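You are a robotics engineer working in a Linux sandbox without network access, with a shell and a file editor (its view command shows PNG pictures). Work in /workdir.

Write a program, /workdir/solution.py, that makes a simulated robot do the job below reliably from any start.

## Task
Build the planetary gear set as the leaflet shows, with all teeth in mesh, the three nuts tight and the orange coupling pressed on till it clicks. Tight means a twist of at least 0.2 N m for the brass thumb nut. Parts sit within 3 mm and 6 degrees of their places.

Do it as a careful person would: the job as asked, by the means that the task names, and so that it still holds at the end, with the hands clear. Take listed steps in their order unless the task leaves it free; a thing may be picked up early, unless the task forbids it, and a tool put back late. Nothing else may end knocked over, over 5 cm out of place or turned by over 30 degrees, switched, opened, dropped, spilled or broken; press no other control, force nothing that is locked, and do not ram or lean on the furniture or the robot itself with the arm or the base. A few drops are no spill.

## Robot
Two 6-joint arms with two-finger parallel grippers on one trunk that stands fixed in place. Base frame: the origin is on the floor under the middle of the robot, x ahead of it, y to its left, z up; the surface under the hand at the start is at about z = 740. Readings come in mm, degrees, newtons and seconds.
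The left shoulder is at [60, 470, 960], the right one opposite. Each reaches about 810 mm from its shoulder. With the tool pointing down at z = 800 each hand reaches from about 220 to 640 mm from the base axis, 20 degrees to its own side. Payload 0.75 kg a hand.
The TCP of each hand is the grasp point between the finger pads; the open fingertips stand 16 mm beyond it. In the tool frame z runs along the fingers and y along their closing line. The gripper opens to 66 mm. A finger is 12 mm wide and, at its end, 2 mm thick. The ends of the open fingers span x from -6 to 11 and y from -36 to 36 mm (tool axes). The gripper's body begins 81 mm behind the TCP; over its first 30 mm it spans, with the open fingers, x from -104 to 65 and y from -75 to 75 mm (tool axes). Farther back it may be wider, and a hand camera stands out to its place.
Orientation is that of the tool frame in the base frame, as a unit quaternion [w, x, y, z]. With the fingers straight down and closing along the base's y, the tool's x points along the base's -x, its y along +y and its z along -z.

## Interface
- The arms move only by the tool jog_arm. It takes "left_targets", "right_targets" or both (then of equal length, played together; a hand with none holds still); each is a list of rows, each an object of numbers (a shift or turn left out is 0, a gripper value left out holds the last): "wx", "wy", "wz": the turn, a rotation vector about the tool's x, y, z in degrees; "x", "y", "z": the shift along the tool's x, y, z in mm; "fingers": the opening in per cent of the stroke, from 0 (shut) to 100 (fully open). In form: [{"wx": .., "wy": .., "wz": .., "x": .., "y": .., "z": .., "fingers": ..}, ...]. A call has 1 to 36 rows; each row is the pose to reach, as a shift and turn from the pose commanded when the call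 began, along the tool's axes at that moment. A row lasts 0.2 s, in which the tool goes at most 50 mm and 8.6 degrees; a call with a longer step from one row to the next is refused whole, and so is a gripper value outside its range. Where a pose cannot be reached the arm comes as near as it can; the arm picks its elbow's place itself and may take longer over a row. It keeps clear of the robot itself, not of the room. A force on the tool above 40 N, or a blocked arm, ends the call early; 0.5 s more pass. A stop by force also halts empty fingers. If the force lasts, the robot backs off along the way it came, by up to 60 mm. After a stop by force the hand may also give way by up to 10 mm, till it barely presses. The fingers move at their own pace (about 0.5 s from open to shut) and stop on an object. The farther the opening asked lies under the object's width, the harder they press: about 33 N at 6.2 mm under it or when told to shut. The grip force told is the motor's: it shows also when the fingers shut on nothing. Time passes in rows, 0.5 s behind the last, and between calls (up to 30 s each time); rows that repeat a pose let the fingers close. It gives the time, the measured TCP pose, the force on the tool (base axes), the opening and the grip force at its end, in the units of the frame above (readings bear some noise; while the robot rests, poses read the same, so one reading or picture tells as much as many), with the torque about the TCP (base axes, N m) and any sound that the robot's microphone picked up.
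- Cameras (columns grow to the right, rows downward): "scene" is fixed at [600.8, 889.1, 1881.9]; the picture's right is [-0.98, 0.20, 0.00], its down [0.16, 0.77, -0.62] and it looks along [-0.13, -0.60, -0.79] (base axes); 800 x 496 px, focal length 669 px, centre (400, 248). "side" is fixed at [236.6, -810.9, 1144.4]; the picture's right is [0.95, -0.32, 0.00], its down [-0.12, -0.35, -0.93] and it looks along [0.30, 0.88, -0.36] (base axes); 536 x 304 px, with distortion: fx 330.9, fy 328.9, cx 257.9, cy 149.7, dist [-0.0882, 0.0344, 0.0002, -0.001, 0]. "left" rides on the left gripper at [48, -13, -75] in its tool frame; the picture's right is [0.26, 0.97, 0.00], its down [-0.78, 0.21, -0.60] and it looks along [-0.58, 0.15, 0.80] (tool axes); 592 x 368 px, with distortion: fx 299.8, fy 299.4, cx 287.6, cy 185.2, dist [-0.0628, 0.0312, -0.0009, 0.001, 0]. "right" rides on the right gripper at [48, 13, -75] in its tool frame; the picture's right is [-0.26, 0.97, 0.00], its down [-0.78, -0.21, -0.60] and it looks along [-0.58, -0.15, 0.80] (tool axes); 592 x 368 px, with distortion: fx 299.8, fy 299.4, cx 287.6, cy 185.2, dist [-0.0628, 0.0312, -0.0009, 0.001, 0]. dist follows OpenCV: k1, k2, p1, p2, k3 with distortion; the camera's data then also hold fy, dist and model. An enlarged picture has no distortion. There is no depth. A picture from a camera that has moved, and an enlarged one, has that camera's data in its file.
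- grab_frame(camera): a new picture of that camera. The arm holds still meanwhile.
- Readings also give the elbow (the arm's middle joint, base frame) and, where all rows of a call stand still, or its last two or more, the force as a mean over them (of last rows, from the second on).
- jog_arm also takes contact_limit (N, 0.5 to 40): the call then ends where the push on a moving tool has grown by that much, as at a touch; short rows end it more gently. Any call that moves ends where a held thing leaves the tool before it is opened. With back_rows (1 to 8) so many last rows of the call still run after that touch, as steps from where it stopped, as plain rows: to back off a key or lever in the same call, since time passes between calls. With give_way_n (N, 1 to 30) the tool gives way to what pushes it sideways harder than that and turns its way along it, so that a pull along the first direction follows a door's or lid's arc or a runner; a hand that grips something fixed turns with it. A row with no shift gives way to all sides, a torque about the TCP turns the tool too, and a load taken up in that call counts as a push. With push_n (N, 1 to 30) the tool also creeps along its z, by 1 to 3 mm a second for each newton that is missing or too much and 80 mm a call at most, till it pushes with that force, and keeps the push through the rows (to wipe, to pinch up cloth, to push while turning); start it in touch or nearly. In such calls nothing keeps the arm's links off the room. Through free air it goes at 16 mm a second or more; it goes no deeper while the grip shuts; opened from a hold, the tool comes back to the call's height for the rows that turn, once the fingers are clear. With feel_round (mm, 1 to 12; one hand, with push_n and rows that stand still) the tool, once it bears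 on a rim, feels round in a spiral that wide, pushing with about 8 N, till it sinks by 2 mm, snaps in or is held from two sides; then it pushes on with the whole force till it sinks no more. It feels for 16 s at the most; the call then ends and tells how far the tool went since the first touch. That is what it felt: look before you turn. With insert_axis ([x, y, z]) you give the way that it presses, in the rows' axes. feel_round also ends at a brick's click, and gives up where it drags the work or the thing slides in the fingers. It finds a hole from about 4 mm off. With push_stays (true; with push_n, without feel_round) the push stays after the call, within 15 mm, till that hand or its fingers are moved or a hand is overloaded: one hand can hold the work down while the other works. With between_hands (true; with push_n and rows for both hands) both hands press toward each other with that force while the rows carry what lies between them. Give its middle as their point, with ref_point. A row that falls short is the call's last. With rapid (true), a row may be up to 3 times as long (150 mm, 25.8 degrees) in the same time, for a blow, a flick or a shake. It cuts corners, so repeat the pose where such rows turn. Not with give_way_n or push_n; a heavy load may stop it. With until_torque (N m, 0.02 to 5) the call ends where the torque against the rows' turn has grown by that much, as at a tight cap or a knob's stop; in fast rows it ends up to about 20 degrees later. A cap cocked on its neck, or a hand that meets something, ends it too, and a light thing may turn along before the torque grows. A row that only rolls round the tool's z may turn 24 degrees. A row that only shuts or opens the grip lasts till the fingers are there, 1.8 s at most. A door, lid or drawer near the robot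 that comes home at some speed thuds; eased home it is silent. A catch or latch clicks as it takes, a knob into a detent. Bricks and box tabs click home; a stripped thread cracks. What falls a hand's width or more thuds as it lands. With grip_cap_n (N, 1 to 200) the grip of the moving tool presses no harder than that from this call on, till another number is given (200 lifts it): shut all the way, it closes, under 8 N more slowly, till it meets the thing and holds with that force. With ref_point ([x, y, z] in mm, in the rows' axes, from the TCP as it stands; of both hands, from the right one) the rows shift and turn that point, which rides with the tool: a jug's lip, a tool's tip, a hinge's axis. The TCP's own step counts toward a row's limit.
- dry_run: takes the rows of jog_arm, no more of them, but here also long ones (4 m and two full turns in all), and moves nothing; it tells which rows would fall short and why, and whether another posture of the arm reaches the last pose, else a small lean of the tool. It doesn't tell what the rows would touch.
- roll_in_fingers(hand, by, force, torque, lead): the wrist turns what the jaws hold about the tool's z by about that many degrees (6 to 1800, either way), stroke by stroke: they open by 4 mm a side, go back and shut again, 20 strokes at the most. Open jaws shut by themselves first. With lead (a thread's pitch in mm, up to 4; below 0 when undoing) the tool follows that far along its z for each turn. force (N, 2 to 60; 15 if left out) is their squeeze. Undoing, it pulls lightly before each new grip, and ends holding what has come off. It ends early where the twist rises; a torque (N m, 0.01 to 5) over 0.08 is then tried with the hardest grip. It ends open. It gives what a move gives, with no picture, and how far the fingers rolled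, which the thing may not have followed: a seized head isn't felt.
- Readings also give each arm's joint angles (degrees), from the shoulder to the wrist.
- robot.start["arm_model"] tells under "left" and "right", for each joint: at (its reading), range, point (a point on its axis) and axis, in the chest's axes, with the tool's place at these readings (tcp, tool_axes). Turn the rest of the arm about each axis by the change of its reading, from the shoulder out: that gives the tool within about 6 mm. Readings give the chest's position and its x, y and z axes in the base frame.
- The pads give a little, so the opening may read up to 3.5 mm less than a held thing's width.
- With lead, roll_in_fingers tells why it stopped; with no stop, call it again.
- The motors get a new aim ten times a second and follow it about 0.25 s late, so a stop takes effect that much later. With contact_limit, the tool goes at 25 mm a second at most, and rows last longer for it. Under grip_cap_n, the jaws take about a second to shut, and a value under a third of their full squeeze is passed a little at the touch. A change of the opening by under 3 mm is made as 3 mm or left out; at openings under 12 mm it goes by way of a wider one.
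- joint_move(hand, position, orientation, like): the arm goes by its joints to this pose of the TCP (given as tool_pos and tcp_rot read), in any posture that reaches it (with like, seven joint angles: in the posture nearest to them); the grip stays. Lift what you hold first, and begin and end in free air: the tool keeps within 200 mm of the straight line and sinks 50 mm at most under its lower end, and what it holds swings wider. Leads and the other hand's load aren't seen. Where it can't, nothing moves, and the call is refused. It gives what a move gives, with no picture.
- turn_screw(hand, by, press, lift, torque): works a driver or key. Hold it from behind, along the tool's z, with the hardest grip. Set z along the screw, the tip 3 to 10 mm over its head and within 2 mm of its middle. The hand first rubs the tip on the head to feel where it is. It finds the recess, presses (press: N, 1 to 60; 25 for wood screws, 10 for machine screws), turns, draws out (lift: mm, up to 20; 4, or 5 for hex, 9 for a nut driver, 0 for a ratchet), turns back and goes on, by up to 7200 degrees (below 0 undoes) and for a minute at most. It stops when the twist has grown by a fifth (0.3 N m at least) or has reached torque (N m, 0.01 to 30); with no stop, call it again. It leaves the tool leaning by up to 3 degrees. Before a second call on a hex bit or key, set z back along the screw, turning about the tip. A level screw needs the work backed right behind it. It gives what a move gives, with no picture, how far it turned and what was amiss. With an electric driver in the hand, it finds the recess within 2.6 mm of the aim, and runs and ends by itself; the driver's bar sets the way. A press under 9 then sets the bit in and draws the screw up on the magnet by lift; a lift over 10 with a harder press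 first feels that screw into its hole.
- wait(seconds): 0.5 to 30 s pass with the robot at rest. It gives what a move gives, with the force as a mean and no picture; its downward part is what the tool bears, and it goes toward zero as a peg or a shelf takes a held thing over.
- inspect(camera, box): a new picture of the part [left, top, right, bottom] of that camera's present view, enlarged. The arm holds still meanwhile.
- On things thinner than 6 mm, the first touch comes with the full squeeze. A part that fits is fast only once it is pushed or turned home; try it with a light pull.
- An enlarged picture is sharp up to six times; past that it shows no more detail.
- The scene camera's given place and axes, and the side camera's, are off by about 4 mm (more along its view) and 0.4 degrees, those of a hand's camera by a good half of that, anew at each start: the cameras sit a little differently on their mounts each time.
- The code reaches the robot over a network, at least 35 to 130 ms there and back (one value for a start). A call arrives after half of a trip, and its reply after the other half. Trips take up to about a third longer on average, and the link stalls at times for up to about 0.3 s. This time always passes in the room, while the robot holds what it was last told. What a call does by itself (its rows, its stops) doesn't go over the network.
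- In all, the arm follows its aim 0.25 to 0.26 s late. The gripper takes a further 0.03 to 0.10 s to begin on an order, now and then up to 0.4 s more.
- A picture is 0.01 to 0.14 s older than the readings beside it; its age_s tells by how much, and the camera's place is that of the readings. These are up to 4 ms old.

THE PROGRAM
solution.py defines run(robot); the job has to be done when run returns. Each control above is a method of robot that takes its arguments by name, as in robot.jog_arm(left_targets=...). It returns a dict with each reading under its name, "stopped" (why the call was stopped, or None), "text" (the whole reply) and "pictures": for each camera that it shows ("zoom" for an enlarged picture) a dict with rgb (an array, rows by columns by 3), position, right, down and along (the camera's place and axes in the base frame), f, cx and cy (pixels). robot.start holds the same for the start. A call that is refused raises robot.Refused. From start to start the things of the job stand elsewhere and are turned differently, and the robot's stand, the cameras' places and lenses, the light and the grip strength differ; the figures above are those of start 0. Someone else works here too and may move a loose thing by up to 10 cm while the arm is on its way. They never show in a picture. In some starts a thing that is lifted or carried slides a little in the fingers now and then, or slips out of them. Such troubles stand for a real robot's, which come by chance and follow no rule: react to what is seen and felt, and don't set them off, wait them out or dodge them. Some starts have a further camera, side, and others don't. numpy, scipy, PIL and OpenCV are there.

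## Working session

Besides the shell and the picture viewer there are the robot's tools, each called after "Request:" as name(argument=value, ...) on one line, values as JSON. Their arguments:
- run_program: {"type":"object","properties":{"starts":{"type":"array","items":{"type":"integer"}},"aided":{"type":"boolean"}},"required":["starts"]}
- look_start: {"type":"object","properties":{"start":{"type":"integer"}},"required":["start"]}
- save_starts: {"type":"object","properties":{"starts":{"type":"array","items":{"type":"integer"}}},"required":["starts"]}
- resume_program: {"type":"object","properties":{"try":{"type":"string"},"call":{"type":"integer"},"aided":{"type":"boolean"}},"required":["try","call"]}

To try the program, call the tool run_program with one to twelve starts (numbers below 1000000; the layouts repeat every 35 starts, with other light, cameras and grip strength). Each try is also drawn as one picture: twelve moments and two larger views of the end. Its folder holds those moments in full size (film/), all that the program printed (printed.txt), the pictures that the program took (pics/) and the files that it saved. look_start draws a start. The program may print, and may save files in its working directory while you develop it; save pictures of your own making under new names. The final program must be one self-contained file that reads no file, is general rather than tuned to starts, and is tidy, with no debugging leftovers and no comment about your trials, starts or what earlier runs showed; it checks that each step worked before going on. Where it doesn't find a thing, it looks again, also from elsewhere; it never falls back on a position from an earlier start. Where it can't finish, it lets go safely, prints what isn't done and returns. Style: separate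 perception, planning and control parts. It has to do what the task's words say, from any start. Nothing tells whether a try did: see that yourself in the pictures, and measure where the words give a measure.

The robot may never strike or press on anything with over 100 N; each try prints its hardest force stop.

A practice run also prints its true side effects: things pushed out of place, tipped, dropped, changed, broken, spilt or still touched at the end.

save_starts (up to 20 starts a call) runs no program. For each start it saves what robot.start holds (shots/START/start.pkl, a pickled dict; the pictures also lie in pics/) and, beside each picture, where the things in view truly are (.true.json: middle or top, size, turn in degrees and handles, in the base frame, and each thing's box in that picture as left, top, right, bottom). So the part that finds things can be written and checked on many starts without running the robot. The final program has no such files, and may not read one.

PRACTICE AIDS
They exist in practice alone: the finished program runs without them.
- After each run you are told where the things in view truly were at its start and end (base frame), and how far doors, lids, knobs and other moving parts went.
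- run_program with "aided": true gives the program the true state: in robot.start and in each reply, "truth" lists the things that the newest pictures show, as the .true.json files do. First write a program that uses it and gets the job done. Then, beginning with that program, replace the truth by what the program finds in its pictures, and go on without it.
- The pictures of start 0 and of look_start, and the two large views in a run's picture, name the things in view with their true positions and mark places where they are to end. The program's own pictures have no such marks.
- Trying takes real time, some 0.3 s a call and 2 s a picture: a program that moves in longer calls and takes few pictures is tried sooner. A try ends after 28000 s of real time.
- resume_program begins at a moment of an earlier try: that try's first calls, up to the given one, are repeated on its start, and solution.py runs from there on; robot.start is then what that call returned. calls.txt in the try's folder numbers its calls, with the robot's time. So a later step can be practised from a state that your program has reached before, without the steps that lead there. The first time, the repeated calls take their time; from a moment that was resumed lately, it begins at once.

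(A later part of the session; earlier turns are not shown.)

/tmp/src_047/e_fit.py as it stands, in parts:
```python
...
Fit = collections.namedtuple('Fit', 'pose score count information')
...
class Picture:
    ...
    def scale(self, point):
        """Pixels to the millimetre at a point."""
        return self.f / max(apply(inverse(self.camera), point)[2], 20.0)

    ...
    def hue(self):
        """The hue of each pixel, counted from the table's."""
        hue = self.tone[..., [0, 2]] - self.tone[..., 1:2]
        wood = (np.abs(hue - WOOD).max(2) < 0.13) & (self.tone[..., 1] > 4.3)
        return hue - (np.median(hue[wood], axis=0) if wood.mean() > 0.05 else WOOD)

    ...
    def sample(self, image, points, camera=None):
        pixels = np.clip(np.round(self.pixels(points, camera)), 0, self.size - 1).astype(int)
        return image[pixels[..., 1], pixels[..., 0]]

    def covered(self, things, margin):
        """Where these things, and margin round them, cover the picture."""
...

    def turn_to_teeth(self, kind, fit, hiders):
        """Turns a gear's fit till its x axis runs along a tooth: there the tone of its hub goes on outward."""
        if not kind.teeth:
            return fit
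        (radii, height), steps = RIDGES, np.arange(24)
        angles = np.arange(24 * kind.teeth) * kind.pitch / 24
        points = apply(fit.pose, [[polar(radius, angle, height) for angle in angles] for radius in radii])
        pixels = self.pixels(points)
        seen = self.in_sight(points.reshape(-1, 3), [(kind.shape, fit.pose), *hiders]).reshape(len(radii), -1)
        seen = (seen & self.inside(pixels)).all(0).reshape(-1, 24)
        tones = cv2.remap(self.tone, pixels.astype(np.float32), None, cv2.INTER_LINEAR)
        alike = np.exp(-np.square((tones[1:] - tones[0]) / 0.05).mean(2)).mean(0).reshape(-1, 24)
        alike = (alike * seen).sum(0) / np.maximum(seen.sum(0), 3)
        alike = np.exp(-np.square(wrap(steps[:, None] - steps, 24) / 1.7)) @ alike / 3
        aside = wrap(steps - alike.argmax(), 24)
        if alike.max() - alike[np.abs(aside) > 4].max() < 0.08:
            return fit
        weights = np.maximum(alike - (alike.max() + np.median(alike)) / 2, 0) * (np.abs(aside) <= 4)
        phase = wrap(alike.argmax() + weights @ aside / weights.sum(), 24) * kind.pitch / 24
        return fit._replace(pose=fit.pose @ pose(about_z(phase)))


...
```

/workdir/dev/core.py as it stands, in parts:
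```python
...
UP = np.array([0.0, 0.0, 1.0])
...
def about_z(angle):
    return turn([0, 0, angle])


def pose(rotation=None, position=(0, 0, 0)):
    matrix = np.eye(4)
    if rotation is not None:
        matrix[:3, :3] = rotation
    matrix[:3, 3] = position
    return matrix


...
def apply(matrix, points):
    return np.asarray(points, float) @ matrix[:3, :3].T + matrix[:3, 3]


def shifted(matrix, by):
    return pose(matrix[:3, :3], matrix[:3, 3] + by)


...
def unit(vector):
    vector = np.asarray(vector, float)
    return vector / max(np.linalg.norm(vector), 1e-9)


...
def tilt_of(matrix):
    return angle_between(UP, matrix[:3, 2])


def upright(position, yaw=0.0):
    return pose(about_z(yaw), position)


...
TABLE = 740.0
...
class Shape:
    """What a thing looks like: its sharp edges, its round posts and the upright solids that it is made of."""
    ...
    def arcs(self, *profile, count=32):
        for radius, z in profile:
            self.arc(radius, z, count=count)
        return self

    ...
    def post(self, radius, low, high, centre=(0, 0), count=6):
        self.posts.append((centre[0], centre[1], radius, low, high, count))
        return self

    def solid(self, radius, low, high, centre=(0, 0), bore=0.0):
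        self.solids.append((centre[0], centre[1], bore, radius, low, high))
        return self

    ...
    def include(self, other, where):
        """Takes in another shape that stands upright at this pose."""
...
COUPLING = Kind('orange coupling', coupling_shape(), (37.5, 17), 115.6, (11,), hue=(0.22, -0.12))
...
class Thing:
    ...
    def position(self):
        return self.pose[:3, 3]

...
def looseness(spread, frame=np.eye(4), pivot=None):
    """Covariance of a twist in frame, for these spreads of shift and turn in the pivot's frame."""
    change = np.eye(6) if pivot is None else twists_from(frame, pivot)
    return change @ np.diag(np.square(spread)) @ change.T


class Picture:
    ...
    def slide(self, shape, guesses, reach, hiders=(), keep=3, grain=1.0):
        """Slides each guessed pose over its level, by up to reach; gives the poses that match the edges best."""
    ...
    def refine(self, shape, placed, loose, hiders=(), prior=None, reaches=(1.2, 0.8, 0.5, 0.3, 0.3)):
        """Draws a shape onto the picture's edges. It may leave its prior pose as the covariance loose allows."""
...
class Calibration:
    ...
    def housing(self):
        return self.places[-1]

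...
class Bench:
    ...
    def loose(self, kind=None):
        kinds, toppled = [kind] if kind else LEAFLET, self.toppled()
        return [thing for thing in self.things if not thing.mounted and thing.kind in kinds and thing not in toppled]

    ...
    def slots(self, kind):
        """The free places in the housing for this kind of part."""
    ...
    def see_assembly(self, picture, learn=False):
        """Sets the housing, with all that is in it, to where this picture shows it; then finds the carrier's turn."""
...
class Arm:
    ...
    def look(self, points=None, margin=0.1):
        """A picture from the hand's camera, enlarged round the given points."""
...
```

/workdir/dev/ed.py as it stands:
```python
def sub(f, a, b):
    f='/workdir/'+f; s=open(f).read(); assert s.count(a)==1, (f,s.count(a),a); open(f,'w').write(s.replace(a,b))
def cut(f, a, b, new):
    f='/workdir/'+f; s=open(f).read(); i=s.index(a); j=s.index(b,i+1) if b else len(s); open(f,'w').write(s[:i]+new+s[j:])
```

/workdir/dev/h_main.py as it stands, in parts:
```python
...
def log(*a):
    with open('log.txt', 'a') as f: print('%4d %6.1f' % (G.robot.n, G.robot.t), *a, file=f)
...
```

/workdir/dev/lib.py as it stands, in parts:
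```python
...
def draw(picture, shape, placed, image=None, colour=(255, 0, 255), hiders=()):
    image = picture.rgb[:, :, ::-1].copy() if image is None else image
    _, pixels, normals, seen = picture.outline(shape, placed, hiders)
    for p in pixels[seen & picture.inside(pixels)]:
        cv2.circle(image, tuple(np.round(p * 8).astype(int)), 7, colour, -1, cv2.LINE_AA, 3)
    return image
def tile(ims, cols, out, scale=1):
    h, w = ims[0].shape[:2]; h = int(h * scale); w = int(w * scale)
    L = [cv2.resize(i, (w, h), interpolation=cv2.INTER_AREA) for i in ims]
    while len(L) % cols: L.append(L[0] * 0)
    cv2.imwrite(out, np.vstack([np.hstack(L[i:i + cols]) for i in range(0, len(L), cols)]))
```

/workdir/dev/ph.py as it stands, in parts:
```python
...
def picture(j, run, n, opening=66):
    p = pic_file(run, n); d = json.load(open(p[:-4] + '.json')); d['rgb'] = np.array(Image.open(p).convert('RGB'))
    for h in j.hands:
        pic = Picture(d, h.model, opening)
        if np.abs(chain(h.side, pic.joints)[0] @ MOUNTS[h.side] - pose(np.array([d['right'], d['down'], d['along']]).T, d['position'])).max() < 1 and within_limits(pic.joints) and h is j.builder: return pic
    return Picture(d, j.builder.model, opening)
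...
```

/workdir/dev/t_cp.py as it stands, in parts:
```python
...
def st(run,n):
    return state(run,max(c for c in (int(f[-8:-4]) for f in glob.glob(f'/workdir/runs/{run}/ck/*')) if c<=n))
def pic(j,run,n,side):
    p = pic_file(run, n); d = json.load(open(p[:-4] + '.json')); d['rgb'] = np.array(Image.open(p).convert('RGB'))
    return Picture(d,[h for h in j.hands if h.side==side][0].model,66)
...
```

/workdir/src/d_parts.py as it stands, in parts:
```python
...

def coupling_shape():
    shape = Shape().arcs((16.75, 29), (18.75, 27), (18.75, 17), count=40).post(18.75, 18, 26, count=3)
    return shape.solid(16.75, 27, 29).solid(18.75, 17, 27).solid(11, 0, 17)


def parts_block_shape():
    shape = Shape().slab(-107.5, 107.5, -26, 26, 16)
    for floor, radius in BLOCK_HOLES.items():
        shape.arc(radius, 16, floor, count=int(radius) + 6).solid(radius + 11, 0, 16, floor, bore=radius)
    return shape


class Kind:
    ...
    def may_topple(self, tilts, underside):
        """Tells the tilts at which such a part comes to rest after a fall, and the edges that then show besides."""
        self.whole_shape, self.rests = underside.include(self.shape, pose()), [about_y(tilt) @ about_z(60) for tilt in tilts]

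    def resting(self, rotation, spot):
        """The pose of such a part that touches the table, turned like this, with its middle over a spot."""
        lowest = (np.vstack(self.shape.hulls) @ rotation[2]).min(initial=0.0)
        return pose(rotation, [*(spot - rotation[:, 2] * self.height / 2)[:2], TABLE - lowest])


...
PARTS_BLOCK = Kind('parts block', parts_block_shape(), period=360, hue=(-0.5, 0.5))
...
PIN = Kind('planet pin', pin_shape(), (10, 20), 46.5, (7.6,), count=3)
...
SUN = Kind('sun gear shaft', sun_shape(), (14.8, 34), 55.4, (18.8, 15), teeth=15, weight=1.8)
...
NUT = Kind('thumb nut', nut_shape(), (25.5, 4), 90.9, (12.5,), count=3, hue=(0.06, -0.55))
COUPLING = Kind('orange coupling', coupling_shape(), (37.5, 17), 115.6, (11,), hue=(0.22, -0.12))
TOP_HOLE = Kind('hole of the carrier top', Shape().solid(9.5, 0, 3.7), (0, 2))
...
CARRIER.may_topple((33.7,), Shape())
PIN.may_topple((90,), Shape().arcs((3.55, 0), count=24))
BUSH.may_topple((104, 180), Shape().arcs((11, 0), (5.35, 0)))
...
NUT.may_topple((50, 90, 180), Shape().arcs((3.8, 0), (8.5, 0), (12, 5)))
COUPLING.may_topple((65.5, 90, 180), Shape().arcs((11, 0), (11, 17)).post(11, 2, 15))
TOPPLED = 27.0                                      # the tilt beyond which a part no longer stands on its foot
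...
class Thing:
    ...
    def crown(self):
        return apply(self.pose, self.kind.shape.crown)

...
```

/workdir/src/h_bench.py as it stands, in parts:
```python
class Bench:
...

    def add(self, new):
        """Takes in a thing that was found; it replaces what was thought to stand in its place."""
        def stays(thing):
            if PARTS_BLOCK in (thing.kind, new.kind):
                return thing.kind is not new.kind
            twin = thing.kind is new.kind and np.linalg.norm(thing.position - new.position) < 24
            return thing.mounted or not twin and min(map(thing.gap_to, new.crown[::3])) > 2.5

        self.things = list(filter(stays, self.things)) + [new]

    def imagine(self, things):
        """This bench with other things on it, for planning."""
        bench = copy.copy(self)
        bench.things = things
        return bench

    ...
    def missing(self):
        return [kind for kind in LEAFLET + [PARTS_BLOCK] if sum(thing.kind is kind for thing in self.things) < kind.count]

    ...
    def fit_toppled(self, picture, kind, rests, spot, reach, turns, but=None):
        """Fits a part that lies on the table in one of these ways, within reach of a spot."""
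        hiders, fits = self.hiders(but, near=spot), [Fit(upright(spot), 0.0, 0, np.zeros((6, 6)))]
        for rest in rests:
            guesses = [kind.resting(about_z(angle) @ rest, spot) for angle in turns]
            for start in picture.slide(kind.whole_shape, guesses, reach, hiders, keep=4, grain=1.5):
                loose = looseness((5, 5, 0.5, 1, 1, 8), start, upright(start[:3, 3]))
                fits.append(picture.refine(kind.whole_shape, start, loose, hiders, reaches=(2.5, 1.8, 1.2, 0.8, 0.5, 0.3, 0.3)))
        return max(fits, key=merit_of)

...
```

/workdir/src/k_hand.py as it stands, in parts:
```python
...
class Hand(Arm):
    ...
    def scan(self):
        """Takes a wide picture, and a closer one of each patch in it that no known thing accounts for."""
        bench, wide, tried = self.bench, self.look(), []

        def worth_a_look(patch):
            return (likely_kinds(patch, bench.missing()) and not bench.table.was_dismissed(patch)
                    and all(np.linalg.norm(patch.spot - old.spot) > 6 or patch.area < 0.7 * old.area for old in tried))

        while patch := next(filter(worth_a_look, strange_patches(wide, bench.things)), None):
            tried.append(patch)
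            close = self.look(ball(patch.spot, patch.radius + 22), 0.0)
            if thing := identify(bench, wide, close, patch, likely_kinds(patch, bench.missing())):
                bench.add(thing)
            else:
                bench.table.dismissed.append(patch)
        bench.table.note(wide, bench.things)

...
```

View /workdir/v/t.png

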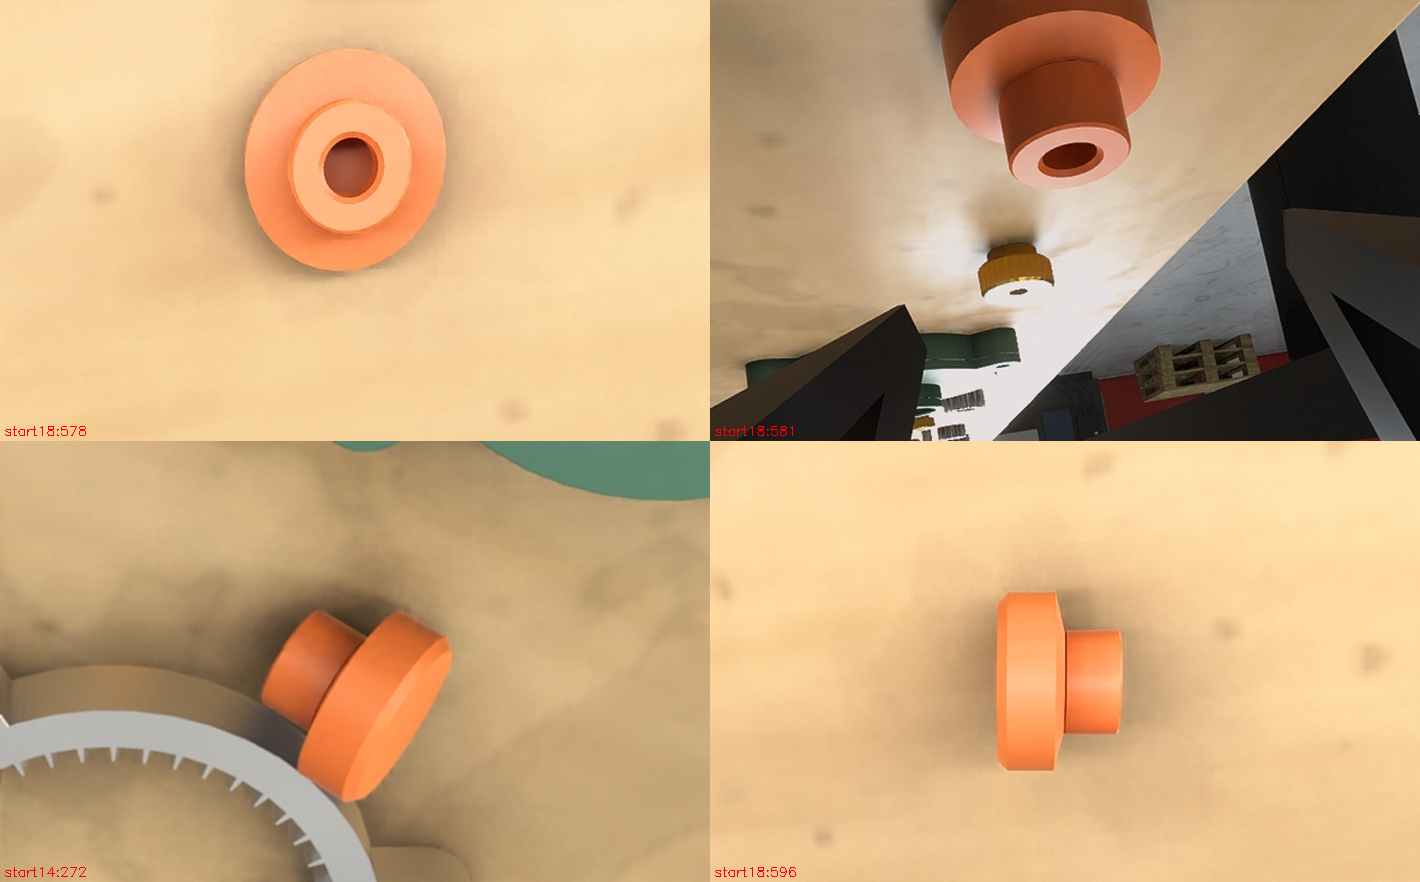

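```bash
cd /workdir/dev; cat > t_cp2.py <<'E'
from t_cp import *
j=st('048_start18',580); t=[t for t in j.bench.things if t.kind is COUPLING][0]; j2=st('048_start14',276); t2=[t for t in j2.bench.things if t.kind is COUPLING][0]
j3=st('048_start18',598); t3=[t for t in j3.bench.things if t.kind is COUPLING][0]
up=pose(position=[0,0,3])
P=[(pic(j,'048_start18',578,'right'),shifted(t.pose,-3*UP)),(pic(j,'048_start18',581,'right'),shifted(t.pose,-3*UP)),(pic(j2,'048_start14',272,'right'),t2.pose@up),(pic(j3,'048_start18',596,'right'),t3.pose@up)]
S=[];U=[]
for s in (70,71,72,74,75,96,97):
    run=f'047_start{s}'; L=open(f'/workdir/runs/{run}/log.txt').read().split('\n'); i=[k for k,l in enumerate(L) if 'MOUNT' in l and 'coupling' in l][-1]; n0=int(L[i].split()[0]); side=L[i].split()[3]
    jj=st(run,n0); c=jj.bench.loose(COUPLING)[0]
    n=int([l for l in L[i:] if ' loose' in l][0].split()[0]); U.append((pic(jj,run,n,side),c.pose))
    n=int([l for l in L[i:] if ' seated' in l][-1].split()[0]); p=pic(jj,run,n,side); jj.bench.see_assembly(p); S.append((p,jj.bench.slots(COUPLING)[0]@up,jj.bench.housing.position[2]))
def mk(H,R): return Shape().arcs((R-2,H),(R,H-2),(R,H-12),count=40).post(R,H-11,H-3,count=3).solid(R-2,H-2,H).solid(R,H-12,H-2).solid(11,0,H-12)
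for H in (25,26,27):
  for R in (18.5,18.75,19,19.25):
    sh=mk(H,R); wh=Shape().arcs((10.4,0),(11,H-12),(5.9,0)).post(11,2,12).include(sh,pose())
    fs=[max((p.refine(wh,s,looseness((5,5,.7,3,3,5),s,upright(s[:3,3])),reaches=(2,1.2,.8,.5,.3,.3)) for s in p.slide(wh,[g],8,keep=2)),key=merit_of) for p,g in P]
    us=[max((p.refine(sh,s,looseness((5,5,3,.15,.15,5)),reaches=(2,1.2,.8,.5,.3,.3)) for s in p.slide(sh,[g],8,keep=2)),key=merit_of) for p,g in U]
    ss=[(p.refine(sh,shifted(g,UP*(26-H)),looseness((.7,.7,2,2,2,5))),z) for p,g,z in S]
    print(H,R,[round(f.score,2) for f in fs],[round(tilt_of(f.pose)) for f in fs],'up %.2f z %.1f'%(np.mean([f.score for f in us]),np.median([f.pose[2,3]-TABLE for f in us])),'seat %.2f'%np.mean([f.score for f,z in ss]),np.round([f.pose[2,3]-z for f,z in ss],1))
E
OMP_NUM_THREADS=1 python t_cp2.py
```

```text
25 18.5 [0.54, 0.54, 0.6, 0.57] [179, 179, 59, 89] up 0.80 z 4.2 seat 0.73 [121.7 121.5 122.1 119.7 122.2 121.5 122. ]
25 18.75 [0.68, 0.59, 0.67, 0.59] [180, 180, 59, 89] up 0.82 z 2.5 seat 0.75 [119.6 119.4 120.  121.8 120.2 119.5 119.8]
25 19 [0.66, 0.6, 0.64, 0.56] [180, 180, 60, 89] up 0.83 z 0.8 seat 0.75 [117.6 117.3 118.  120.6 118.1 117.5 117.7]
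25 19.25 [0.62, 0.55, 0.56, 0.52] [179, 180, 60, 89] up 0.82 z -0.9 seat 0.80 [115.6 115.2 115.9 115.7 116.1 115.5 115.6]
26 18.5 [0.53, 0.64, 0.66, 0.63] [178, 179, 59, 89] up 0.80 z 3.2 seat 0.73 [120.7 120.5 121.1 118.7 121.2 120.5 121. ]
26 18.75 [0.68, 0.75, 0.74, 0.66] [180, 180, 59, 89] up 0.82 z 1.5 seat 0.75 [118.6 118.4 119.1 120.8 119.2 118.5 118.8]
26 19 [0.7, 0.81, 0.72, 0.64] [180, 180, 60, 89] up 0.83 z -0.2 seat 0.75 [116.6 116.3 117.  119.8 117.1 116.5 116.7]
26 19.25 [0.63, 0.74, 0.65, 0.6] [179, 180, 60, 89] up 0.82 z -1.9 seat 0.80 [114.5 114.2 114.9 114.7 115.1 114.5 114.6]
27 18.5 [0.52, 0.58, 0.64, 0.56] [178, 179, 59, 89] up 0.80 z 2.2 seat 0.73 [119.7 119.5 120.1 117.7 120.2 119.5 120. ]
27 18.75 [0.65, 0.57, 0.69, 0.59] [179, 179, 60, 89] up 0.82 z 0.5 seat 0.75 [117.6 117.4 118.  119.8 118.2 117.5 117.8]
27 19 [0.72, 0.64, 0.64, 0.57] [179, 180, 60, 89] up 0.83 z -1.2 seat 0.75 [115.6 115.3 116.  118.9 116.1 115.5 115.7]
27 19.25 [0.64, 0.62, 0.56, 0.53] [179, 179, 60, 89] up 0.82 z -2.9 seat 0.80 [113.5 113.2 113.9 113.7 114.1 113.5 113.6]
```

```bash
cd /workdir/dev; python - <<'E'
from ed import *
cut('src/d_parts.py', 'def coupling_shape', 'def parts_block_shape', '''def coupling_shape():
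    shape = Shape().arcs((17, 26), (19, 24), (19, 14), count=40).post(19, 15, 23, count=3)
    return shape.solid(17, 24, 26).solid(19, 14, 24).solid(11, 0, 14)


''')
sub('src/d_parts.py', "(37.5, 17), 115.6, (11,)", "(38, 15), 116.4, (11,)")
sub('src/d_parts.py', "COUPLING.may_topple((65.5, 90, 180), Shape().arcs((11, 0), (11, 17)).post(11, 2, 15))", "COUPLING.may_topple((60, 90, 180), Shape().arcs((5.9, 0), (10.4, 0), (11, 14)).post(11, 2, 12))")
sub('src/d_parts.py', "PIN.may_topple((90,), Shape().arcs((3.55, 0), count=24))", "PIN.may_topple((90,), Shape())")
sub('src/h_bench.py', '''        hiders, fits = self.hiders(but, near=spot), [Fit(upright(spot), 0.0, 0, np.zeros((6, 6)))]
''', '''        if kind in (PIN, SUN):
            return picture.match_steel(kind, rests[0], spot, reach, turns, [thing for thing in self.things if thing is not but])
        hiders, fits = self.hiders(but, near=spot), [Fit(upright(spot), 0.0, 0, np.zeros((6, 6)))]
''')
sub('src/e_fit.py', '''    def turn_to_teeth(''', '''    def match_steel(self, kind, rest, spot, reach, turns, others):
        """Finds a long steel part that lies near a spot. Its outline mirrors the table, so it is told by its grey body."""
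        grey = (self.hue[..., 1] > 0.08) & (self.hue[..., 0] > -0.33) & (self.view_depth > 0) & ~self.covered(others, 1.0)
        grey = cv2.GaussianBlur(grey.astype(np.float32), (0, 0), 0.8 * self.scale(spot))
        profile = [(radius, z) for _, _, _, radius, low, high in kind.shape.solids for z in np.arange(low + 1, high, 4)]
        body = [(side * radius, z) for radius, z in profile for side in (-0.5, 0, 0.5)]
        beside = [(side * (1.2 * radius + 3), z) for radius, z in profile[::2] for side in (-1, 1)]
        across, along = np.array(body + beside + [(side, z) for side in (-2, 0, 2) for z in (-5, kind.height + 4)]).T
        weights = np.where(np.arange(len(along)) < len(body), 1 / len(body), -1 / (len(along) - len(body)))

        def best_of(angle, middle, span, step):
            placed = kind.resting(about_z(angle) @ rest, middle)
            points = apply(placed, np.outer(along, UP)) + np.outer(across, unit(np.cross(UP, placed[:3, 2])))
            shifts = np.array([(x, y, 0) for x, y in itertools.product(np.arange(-span, span + 0.1, step), repeat=2)])
            scores = self.sample(grey, points + shifts[:, None]) @ weights
            return scores.max(), angle, middle + shifts[scores.argmax()]

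        _, angle, spot = max((best_of(angle, spot, reach, 2.5) for angle in turns), key=lambda match: match[0])
        score, angle, spot = max((best_of(angle + extra, spot, 3, 0.5) for extra in range(-8, 9, 2)), key=lambda match: match[0])
        return Fit(kind.resting(about_z(angle) @ rest, spot), float(score), len(kind.shape.points), np.zeros((6, 6)))

    def turn_to_teeth(''')
cut('src/h_bench.py', '    def add(self, new):', '    def imagine', '''    def add(self, new, beside=()):
        """Takes in a thing that was found. It replaces what was thought to stand in its place, but not what was seen beside it."""
        def gives_way(thing):
            if PARTS_BLOCK in (thing.kind, new.kind):
                return thing.kind is new.kind
            twin = thing.kind is new.kind and np.linalg.norm(thing.position - new.position) < 24
            return not thing.mounted and thing not in beside and (twin or min(map(thing.gap_to, new.crown[::3])) < 2.5)

        replaced = list(filter(gives_way, self.things))
        if new.kind in self.missing() or all(thing.kind is new.kind for thing in replaced):
            self.things = [thing for thing in self.things if thing not in replaced] + [new]

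''')
sub('src/k_hand.py', "        bench, wide, tried = self.bench, self.look(), []", "        bench, wide, tried, found = self.bench, self.look(), [], []")
sub('src/k_hand.py', "                bench.add(thing)\n", "                bench.add(thing, found)\n                found.append(thing)\n")
E
./build.sh; cat > t_st.py <<'E'
from t_cp import *
import time
ims=[]
def test(run,kind,near,lo,hi):
    L=open(f'/workdir/runs/{run}/log.txt').read().split('\n'); j=st(run,10000 if hi>9000 else hi); b=j.bench; b.things=[t for t in b.things if np.linalg.norm(t.position[:2]-near)>32 or t.kind is PARTS_BLOCK]; out=[]
    for i,l in enumerate(L):
        w=l.split()
        if len(w)>5 and w[2]=='identify' and lo<=int(w[0])<=hi:
            n=int(w[0]); spot=np.array([float(w[3][1:]),float(w[4][:-1]),750]); r=float(w[6][1:]); side=[x for x in L[i:] if 'scanned' in x][0].split()[3]
            if not (0.2*kind.radius**2<float(w[5][1:])<14*kind.radius*(kind.radius+kind.height)): continue
            p=pic(j,run,n,side); t0=time.time(); f=b.fit_toppled(p,kind,kind.rests,spot,min(max(.6*r,.8*kind.radius-.5*r)+6,90),range(0,360,8)); true=np.linalg.norm(spot[:2]-near)<30
            if true or f.score>0.35:
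                out.append('%d%s %.2f'%(n,'*' if true else '',f.score))
                if sum('*' in o for o in out)<3 and true or not true and f.score>0.5: im=draw(p,kind.shape,f.pose,None,(255,0,255),()); cv2.putText(im,out[-1],(4,14),0,.5,(0,0,255),1); ims.append(cv2.resize(im,None,fx=.6,fy=.6))
    print(run,kind.name,out,'%.1fs'%(time.time()-t0))
test('048_start14',SUN,[428,-307],97,228); test('048_start9',SUN,[417,363],435,535); test('048_start5',PIN,[560,370],112,244); test('048_start18',PIN,[496,311],95,170); test('048_start9',PIN,[448,508],126,249)
tile(ims[:16],4,'/workdir/v/t.png')
E
OMP_NUM_THREADS=1 python t_st.py
```

```text
048_start14 sun gear shaft ['100 0.49', '108* 0.91', '111* 0.91', '112 0.78', '116 0.76', '145 0.45', '163 0.37', '173 0.55', '191 0.62', '196 0.47', '201* 0.90', '202 0.76', '208 0.71', '215* 0.86', '218 0.80', '223 0.80'] 0.1s
048_start9 sun gear shaft ['442 0.44', '446* 0.92', '447 0.48', '450* 0.91', '458 0.50', '459 0.41', '466 0.49', '471 0.51', '491 0.56', '492 0.76', '512* 0.90', '529* 0.91'] 0.2s
048_start5 planet pin ['116* 0.80', '119 0.50', '120 0.72', '123* 0.71', '151 0.51', '152* 0.82', '163* 0.78', '170 0.51', '217* 0.79', '224* 0.92'] 0.1s
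048_start18 planet pin ['98* 0.99', '103* 0.99', '106* 0.99', '128* 0.99', '132* 0.99', '138* 0.99', '141* 0.99', '163* 0.99', '167* 0.99'] 0.1s
048_start9 planet pin ['129 0.99', '130* 0.99', '133* 0.99', '155 0.99', '158* 0.96', '161* 0.99', '162 0.73', '169* 0.81', '207 0.55', '214 0.48', '221 0.74', '230* 0.71', '237 0.98'] 0.1s
```

View /workdir/v/t.png

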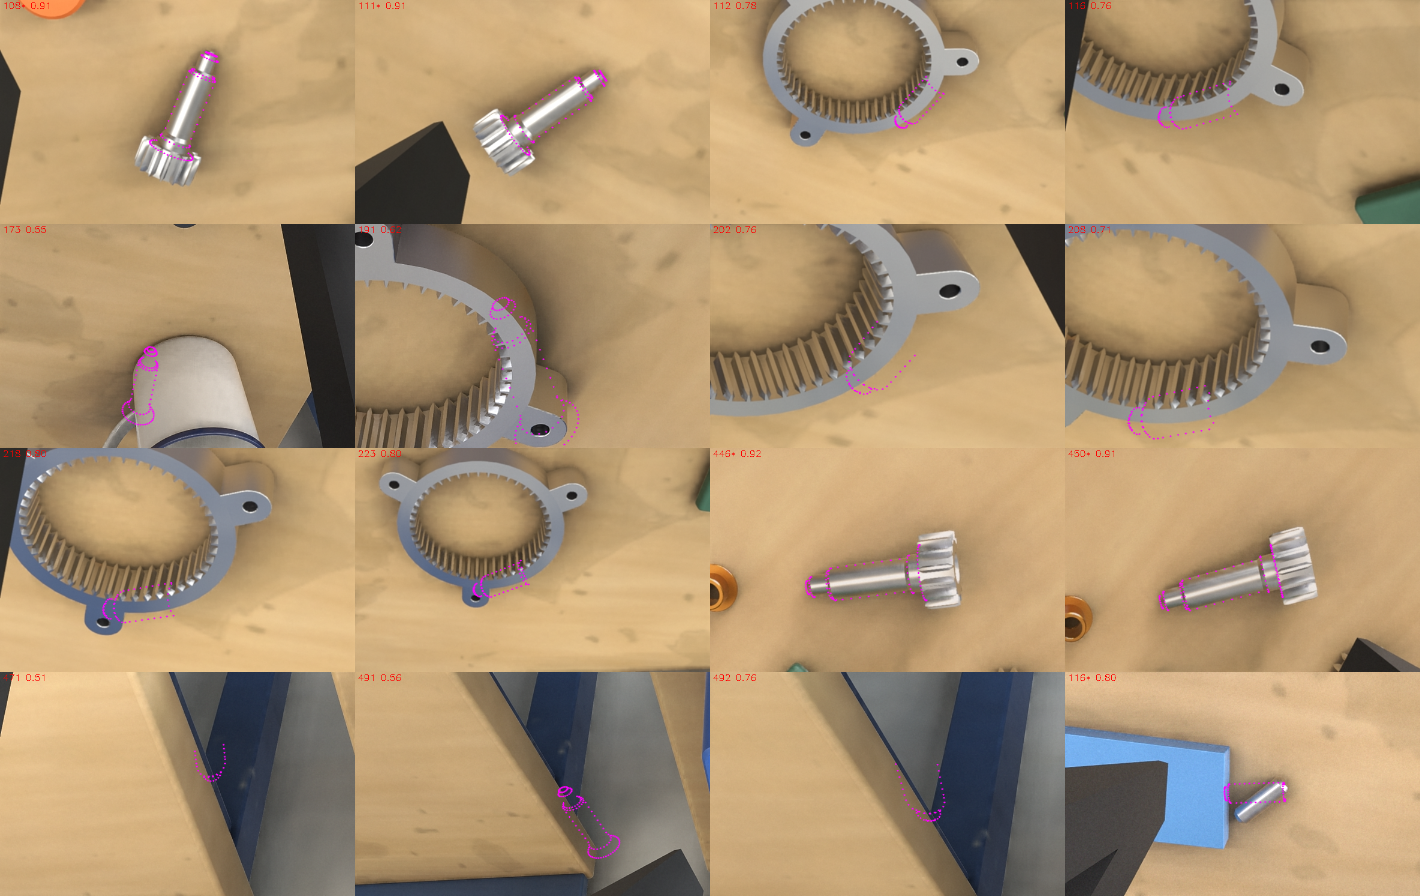

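```bash
cd /workdir; wc -l src/*.py; cat src/e_fit.py; cat dev/t_st.py
```

```text
   129 src/a_geometry.py
   114 src/b_kinematics.py
   156 src/c_shape.py
   199 src/d_parts.py
   240 src/e_fit.py
    42 src/f_calib.py
   158 src/g_find.py
   220 src/h_bench.py
   441 src/i_plan.py
   124 src/j_arm.py
   470 src/k_hand.py
   244 src/l_job.py
  2537 total


# ======================================================================== perception

Fit = collections.namedtuple('Fit', 'pose score count information')
Patch = collections.namedtuple('Patch', 'area spot radius mask whole')
WOOD = np.float32([0.15, -0.26])                    # a hue: the logarithms of red and of blue over green


def looseness(spread, frame=np.eye(4), pivot=None):
    """Covariance of a twist in frame, for these spreads of shift and turn in the pivot's frame."""
    change = np.eye(6) if pivot is None else twists_from(frame, pivot)
    return change @ np.diag(np.square(spread)) @ change.T


class Picture:
    """An undistorted picture from a hand's camera, and the fitting of shapes to its edges."""

    def __init__(self, data, model, opening):
        self.rgb, self.model, self.gripper = data['rgb'], model, Gripper(opening)
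        self.f, self.centre = float(data['f']), np.array([data['cx'] - 0.5, data['cy'] - 0.5])
        self.size = np.array(self.rgb.shape[1::-1])
        axes = Rotation.from_matrix(np.array([data['right'], data['down'], data['along']], float).T).as_matrix()
        self.joints = solve_joints(model.side, pose(axes, data['position']) @ inverse(MOUNTS[model.side]))
        self.camera = model.tool(self.joints) @ model.mount
        self.tone = cv2.GaussianBlur(np.log(self.rgb.astype(np.float32) + 20), (0, 0), 0.9)
        self._directions = {}

    @property
    def tool(self):
        return self.camera @ inverse(self.model.mount)

    def pixels(self, points, camera=None):
        points = apply(inverse(self.camera if camera is None else camera), points)
        return points[..., :2] / np.maximum(points[..., 2:], 1.0) * self.f + self.centre

    def on_level(self, pixel, z):
        """The point at height z that a pixel shows."""
        ray = self.camera[:3, :3] @ np.r_[(np.asarray(pixel) - self.centre) / self.f, 1.0]
        return self.camera[:3, 3] + ray * (z - self.camera[2, 3]) / min(ray[2], -0.05)

    def scale(self, point):
        """Pixels to the millimetre at a point."""
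        return self.f / max(apply(inverse(self.camera), point)[2], 20.0)

    def hull_of(self, points):
        return cv2.convexHull(np.clip(self.pixels(points), -3e4, 3e4).astype(np.int32))

    def inside(self, pixels):
        return ((pixels > 2) & (pixels < self.size - 3)).all(-1)

    def fingers(self):
        """Where the fingers cover the picture."""
        mask = np.zeros(self.rgb.shape[:2], np.uint8)
        for side in (1, -1):
            corners = (Gripper.FINGER.corners + [0, self.gripper.opening / 2, 0]) * [1, side, 1]
            cv2.fillConvexPoly(mask, self.hull_of(apply(self.tool, corners)), 1)
        return cv2.dilate(mask, np.ones((int(self.f / 40), int(self.f / 40)), np.uint8)) > 0

    def directions(self, shrink):
        """Doubled edge direction at each pixel of the shrunk picture; its length tells how clear the edge is."""
        if shrink not in self._directions:
            tone = cv2.resize(self.tone, None, fx=1 / shrink, fy=1 / shrink, interpolation=cv2.INTER_AREA)
            self._directions[shrink] = edge_directions(tone)
        return self._directions[shrink]

    def hue(self):
        """The hue of each pixel, counted from the table's."""
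        hue = self.tone[..., [0, 2]] - self.tone[..., 1:2]
        wood = (np.abs(hue - WOOD).max(2) < 0.13) & (self.tone[..., 1] > 4.3)
        return hue - (np.median(hue[wood], axis=0) if wood.mean() > 0.05 else WOOD)

    def odd(self):
        """Where the picture shows something other than bare table: another hue, or a sharp edge."""
        slope = np.mean(cv2.Sobel(self.tone, -1, 1, 0, scale=0.125) ** 2 + cv2.Sobel(self.tone, -1, 0, 1, scale=0.125) ** 2, axis=2)
        return (np.linalg.norm(self.hue, axis=2) > 0.17) | (slope > 0.055 ** 2)

    def view_depth(self):
        """How many pixels each pixel lies from the fingers and from the picture's border."""
        return cv2.distanceTransform(np.pad(~self.fingers[2:-2, 2:-2], 2).astype(np.uint8), cv2.DIST_L2, 3)

    def sample(self, image, points, camera=None):
        pixels = np.clip(np.round(self.pixels(points, camera)), 0, self.size - 1).astype(int)
        return image[pixels[..., 1], pixels[..., 0]]

    def covered(self, things, margin):
        """Where these things, and margin round them, cover the picture."""
        mask = np.zeros(self.rgb.shape[:2], np.uint8)
        for thing in things:
            if (thing.position - self.camera[:3, 3]) @ self.camera[:3, 2] > 50:
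                for hull in thing.kind.shape.hulls:
                    outline = self.hull_of(apply(thing.pose, hull))
                    cv2.fillConvexPoly(mask, outline, 1)
                    cv2.polylines(mask, [outline], True, 1, int(2 * margin * self.scale(thing.position)) + 1)
        return mask > 0

    def in_sight(self, points, hiders):
        eye = self.camera[:3, 3]
        seen = (np.abs(self.pixels(points) - self.size / 2) < self.size).all(1) & ((points - eye) @ self.camera[:3, 2] > 10)
        for shape, placed in [(self.gripper, self.tool), *hiders]:
            back = inverse(placed)
            seen[seen] = ~shape.hides(apply(back, points[seen]), apply(back, eye))
        return seen

    def outline(self, shape, placed, hiders=()):
        """A shape's edge points (in its frame), their pixels and normals, and which of them are in sight."""
        points, tangents = shape.edges_from(apply(inverse(placed), self.camera[:3, 3]))
        spots = apply(placed, points)
        pixels = self.pixels(spots)
        along = self.pixels(spots + 0.1 * tangents @ placed[:3, :3].T) - pixels
        normals = along[:, ::-1] * [1, -1] / np.maximum(np.linalg.norm(along, axis=1), 1e-9)[:, None]
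        return points, pixels, normals, self.in_sight(spots, [(shape, placed), *hiders])

    def edge_offsets(self, pixels, normals, reach):
        """Offset along each normal to the likeliest edge within reach, and how clear that edge is."""
        span = int(math.ceil(reach)) + 2
        steps = np.arange(-span, span + 0.1, 0.5, dtype=np.float32)
        profile = 0
        for side in (-1.5, 0, 1.5):
            start = pixels + side * normals[:, ::-1] * [1, -1]
            grid = (start[:, None] + steps[None, :, None] * normals[:, None]).astype(np.float32)
            profile = profile + cv2.remap(self.tone, grid, None, cv2.INTER_LINEAR, borderMode=cv2.BORDER_REPLICATE)
        slope = np.linalg.norm(profile[:, 2:] - profile[:, :-2], axis=2) / 3
        before, here, after, steps = slope[:, :-2], slope[:, 1:-1], slope[:, 2:], steps[2:-2]
        clear = here ** 2 / (here ** 2 + 0.03 ** 2)
        merit = np.where((here >= before) & (here > after), clear * here ** 0.25 * np.exp(-(steps / reach) ** 2), 0)
        best, rows = merit.argmax(1), np.arange(len(pixels))
        before, here, after = before[rows, best], here[rows, best], after[rows, best]
        fine = 0.25 * (before - after) / np.minimum(before - 2 * here + after, -1e-9)
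        return steps[best] + np.clip(fine, -0.25, 0.25), clear[rows, best] * (merit[rows, best] > 0)

    def slide(self, shape, guesses, reach, hiders=(), keep=3, grain=1.0):
        """Slides each guessed pose over its level, by up to reach; gives the poses that match the edges best."""
        scale = self.scale(guesses[0][:3, 3])
        shrink = int(np.clip(round(0.75 * grain * scale), 1, 8))
        field, span, found = self.directions(shrink), int(reach * scale / shrink) + 1, []
        for guess in guesses:
            points, pixels, normals, seen = self.outline(shape, guess, hiders)
            if seen.sum() < 8:
                continue
            cells, normals = np.round((pixels[seen] + 0.5) / shrink - 0.5).astype(int), normals[seen]
            low, high = cells.min(0), cells.max(0) + 1
            template = np.zeros((high[1] - low[1], high[0] - low[0], 2), np.float32)
            doubled = np.stack([normals[:, 0] ** 2 - normals[:, 1] ** 2, 2 * normals[:, 0] * normals[:, 1]], 1)
            np.add.at(template, (cells[:, 1] - low[1], cells[:, 0] - low[0]), doubled)
            window = cv2.warpAffine(field, np.float32([[1, 0, span - low[0]], [0, 1, span - low[1]]]),
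                                    tuple(int(v) for v in high - low + 2 * span), flags=cv2.INTER_NEAREST)
            scores = cv2.matchTemplate(window, template, cv2.TM_CCORR) / seen.sum()
            middle = apply(guess, points[seen].mean(0))
            for _ in range(keep):
                _, score, _, peak = cv2.minMaxLoc(scores)
                cv2.circle(scores, peak, 3, -1.0, -1)
                target = self.on_level(self.pixels(middle) + (np.array(peak) - span) * shrink, middle[2])
                found.append((score, shifted(guess, target - middle)))
        return [match[1] for match in sorted(found, key=lambda match: -match[0])[:keep]]

    def refine(self, shape, placed, loose, hiders=(), prior=None, reaches=(1.2, 0.8, 0.5, 0.3, 0.3)):
        """Draws a shape onto the picture's edges. It may leave its prior pose as the covariance loose allows."""
        prior, stiffness = placed if prior is None else prior, np.linalg.inv(loose)
        scale = self.scale(apply(placed, shape.points.mean(0)))
        for reach in np.clip(np.array(reaches) * scale, 2.0, 14.0):
            points, pixels, normals, seen = self.outline(shape, placed, hiders)
            seen &= self.inside(pixels)
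            if seen.sum() < 8:
                return Fit(placed, 0.0, 0, np.zeros((6, 6)))
            offsets, clear = self.edge_offsets(pixels[seen], normals[seen], reach)
            slope = self.pixel_slope(placed, points[seen], normals[seen])
            drift, step = pose_twist(inverse(prior) @ placed), np.zeros(6)
            for width in (reach, 0.6 * reach, 0.35 * reach):
                weights = clear / (1 + ((offsets - slope @ step) / width) ** 2) ** 2
                information = slope.T @ (slope * weights[:, None])
                step = np.linalg.solve(information + stiffness, slope.T @ (weights * offsets) - stiffness @ drift)
            placed = placed @ twist_pose(step)
        score = np.mean(clear * np.exp(-((offsets - slope @ step) / max(1.0, 0.15 * scale)) ** 2))
        return Fit(placed, float(score), int(seen.sum()), information)

    def pixel_slope(self, placed, points, normals):
        """How a twist of the shape, in its own frame, moves each edge point along its normal."""
        relative = inverse(self.camera) @ placed
        spots = apply(relative, points)
        depth = spots[:, 2:]
        pull = np.hstack([normals, -(normals * spots[:, :2]).sum(1, keepdims=True) / depth]) * self.f / depth
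        pull = pull @ relative[:3, :3]
        return np.hstack([pull, np.radians(np.cross(points, pull))])

    def match_steel(self, kind, rest, spot, reach, turns, others):
        """Finds a long steel part that lies near a spot. Its outline mirrors the table, so it is told by its grey body."""
        grey = (self.hue[..., 1] > 0.08) & (self.hue[..., 0] > -0.33) & (self.view_depth > 0) & ~self.covered(others, 1.0)
        grey = cv2.GaussianBlur(grey.astype(np.float32), (0, 0), 0.8 * self.scale(spot))
        profile = [(radius, z) for _, _, _, radius, low, high in kind.shape.solids for z in np.arange(low + 1, high, 4)]
        body = [(side * radius, z) for radius, z in profile for side in (-0.5, 0, 0.5)]
        beside = [(side * (1.2 * radius + 3), z) for radius, z in profile[::2] for side in (-1, 1)]
        across, along = np.array(body + beside + [(side, z) for side in (-2, 0, 2) for z in (-5, kind.height + 4)]).T
        weights = np.where(np.arange(len(along)) < len(body), 1 / len(body), -1 / (len(along) - len(body)))

        def best_of(angle, middle, span, step):
            placed = kind.resting(about_z(angle) @ rest, middle)
            points = apply(placed, np.outer(along, UP)) + np.outer(across, unit(np.cross(UP, placed[:3, 2])))
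            shifts = np.array([(x, y, 0) for x, y in itertools.product(np.arange(-span, span + 0.1, step), repeat=2)])
            scores = self.sample(grey, points + shifts[:, None]) @ weights
            return scores.max(), angle, middle + shifts[scores.argmax()]

        _, angle, spot = max((best_of(angle, spot, reach, 2.5) for angle in turns), key=lambda match: match[0])
        score, angle, spot = max((best_of(angle + extra, spot, 3, 0.5) for extra in range(-8, 9, 2)), key=lambda match: match[0])
        return Fit(kind.resting(about_z(angle) @ rest, spot), float(score), len(kind.shape.points), np.zeros((6, 6)))

    def turn_to_teeth(self, kind, fit, hiders):
        """Turns a gear's fit till its x axis runs along a tooth: there the tone of its hub goes on outward."""
        if not kind.teeth:
            return fit
        (radii, height), steps = RIDGES, np.arange(24)
        angles = np.arange(24 * kind.teeth) * kind.pitch / 24
        points = apply(fit.pose, [[polar(radius, angle, height) for angle in angles] for radius in radii])
        pixels = self.pixels(points)
        seen = self.in_sight(points.reshape(-1, 3), [(kind.shape, fit.pose), *hiders]).reshape(len(radii), -1)
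        seen = (seen & self.inside(pixels)).all(0).reshape(-1, 24)
        tones = cv2.remap(self.tone, pixels.astype(np.float32), None, cv2.INTER_LINEAR)
        alike = np.exp(-np.square((tones[1:] - tones[0]) / 0.05).mean(2)).mean(0).reshape(-1, 24)
        alike = (alike * seen).sum(0) / np.maximum(seen.sum(0), 3)
        alike = np.exp(-np.square(wrap(steps[:, None] - steps, 24) / 1.7)) @ alike / 3
        aside = wrap(steps - alike.argmax(), 24)
        if alike.max() - alike[np.abs(aside) > 4].max() < 0.08:
            return fit
        weights = np.maximum(alike - (alike.max() + np.median(alike)) / 2, 0) * (np.abs(aside) <= 4)
        phase = wrap(alike.argmax() + weights @ aside / weights.sum(), 24) * kind.pitch / 24
        return fit._replace(pose=fit.pose @ pose(about_z(phase)))


def merit_of(fit):
    return fit.score * fit.count / (fit.count + 10)


def edge_directions(tone):
    gx, gy = cv2.Sobel(tone, -1, 1, 0, scale=0.125), cv2.Sobel(tone, -1, 0, 1, scale=0.125)
    xx, yy, xy = (gx * gx).sum(2), (gy * gy).sum(2), (gx * gy).sum(2)
    return np.dstack([xx - yy, 2 * xy]) / (xx + yy + 0.03 ** 2)[..., None]
from t_cp import *
import time
ims=[]
def test(run,kind,near,lo,hi):
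    L=open(f'/workdir/runs/{run}/log.txt').read().split('\n'); j=st(run,10000 if hi>9000 else hi); b=j.bench; b.things=[t for t in b.things if np.linalg.norm(t.position[:2]-near)>32 or t.kind is PARTS_BLOCK]; out=[]
    for i,l in enumerate(L):
        w=l.split()
        if len(w)>5 and w[2]=='identify' and lo<=int(w[0])<=hi:
            n=int(w[0]); spot=np.array([float(w[3][1:]),float(w[4][:-1]),750]); r=float(w[6][1:]); side=[x for x in L[i:] if 'scanned' in x][0].split()[3]
            if not (0.2*kind.radius**2<float(w[5][1:])<14*kind.radius*(kind.radius+kind.height)): continue
            p=pic(j,run,n,side); t0=time.time(); f=b.fit_toppled(p,kind,kind.rests,spot,min(max(.6*r,.8*kind.radius-.5*r)+6,90),range(0,360,8)); true=np.linalg.norm(spot[:2]-near)<30
            if true or f.score>0.35:
                out.append('%d%s %.2f'%(n,'*' if true else '',f.score))
                if sum('*' in o for o in out)<3 and true or not true and f.score>0.5: im=draw(p,kind.shape,f.pose,None,(255,0,255),()); cv2.putText(im,out[-1],(4,14),0,.5,(0,0,255),1); ims.append(cv2.resize(im,None,fx=.6,fy=.6))
    print(run,kind.name,out,'%.1fs'%(time.time()-t0))
test('048_start14',SUN,[428,-307],97,228); test('048_start9',SUN,[417,363],435,535); test('048_start5',PIN,[560,370],112,244); test('048_start18',PIN,[496,311],95,170); test('048_start9',PIN,[448,508],126,249)
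tile(ims[:16],4,'/workdir/v/t.png')
```

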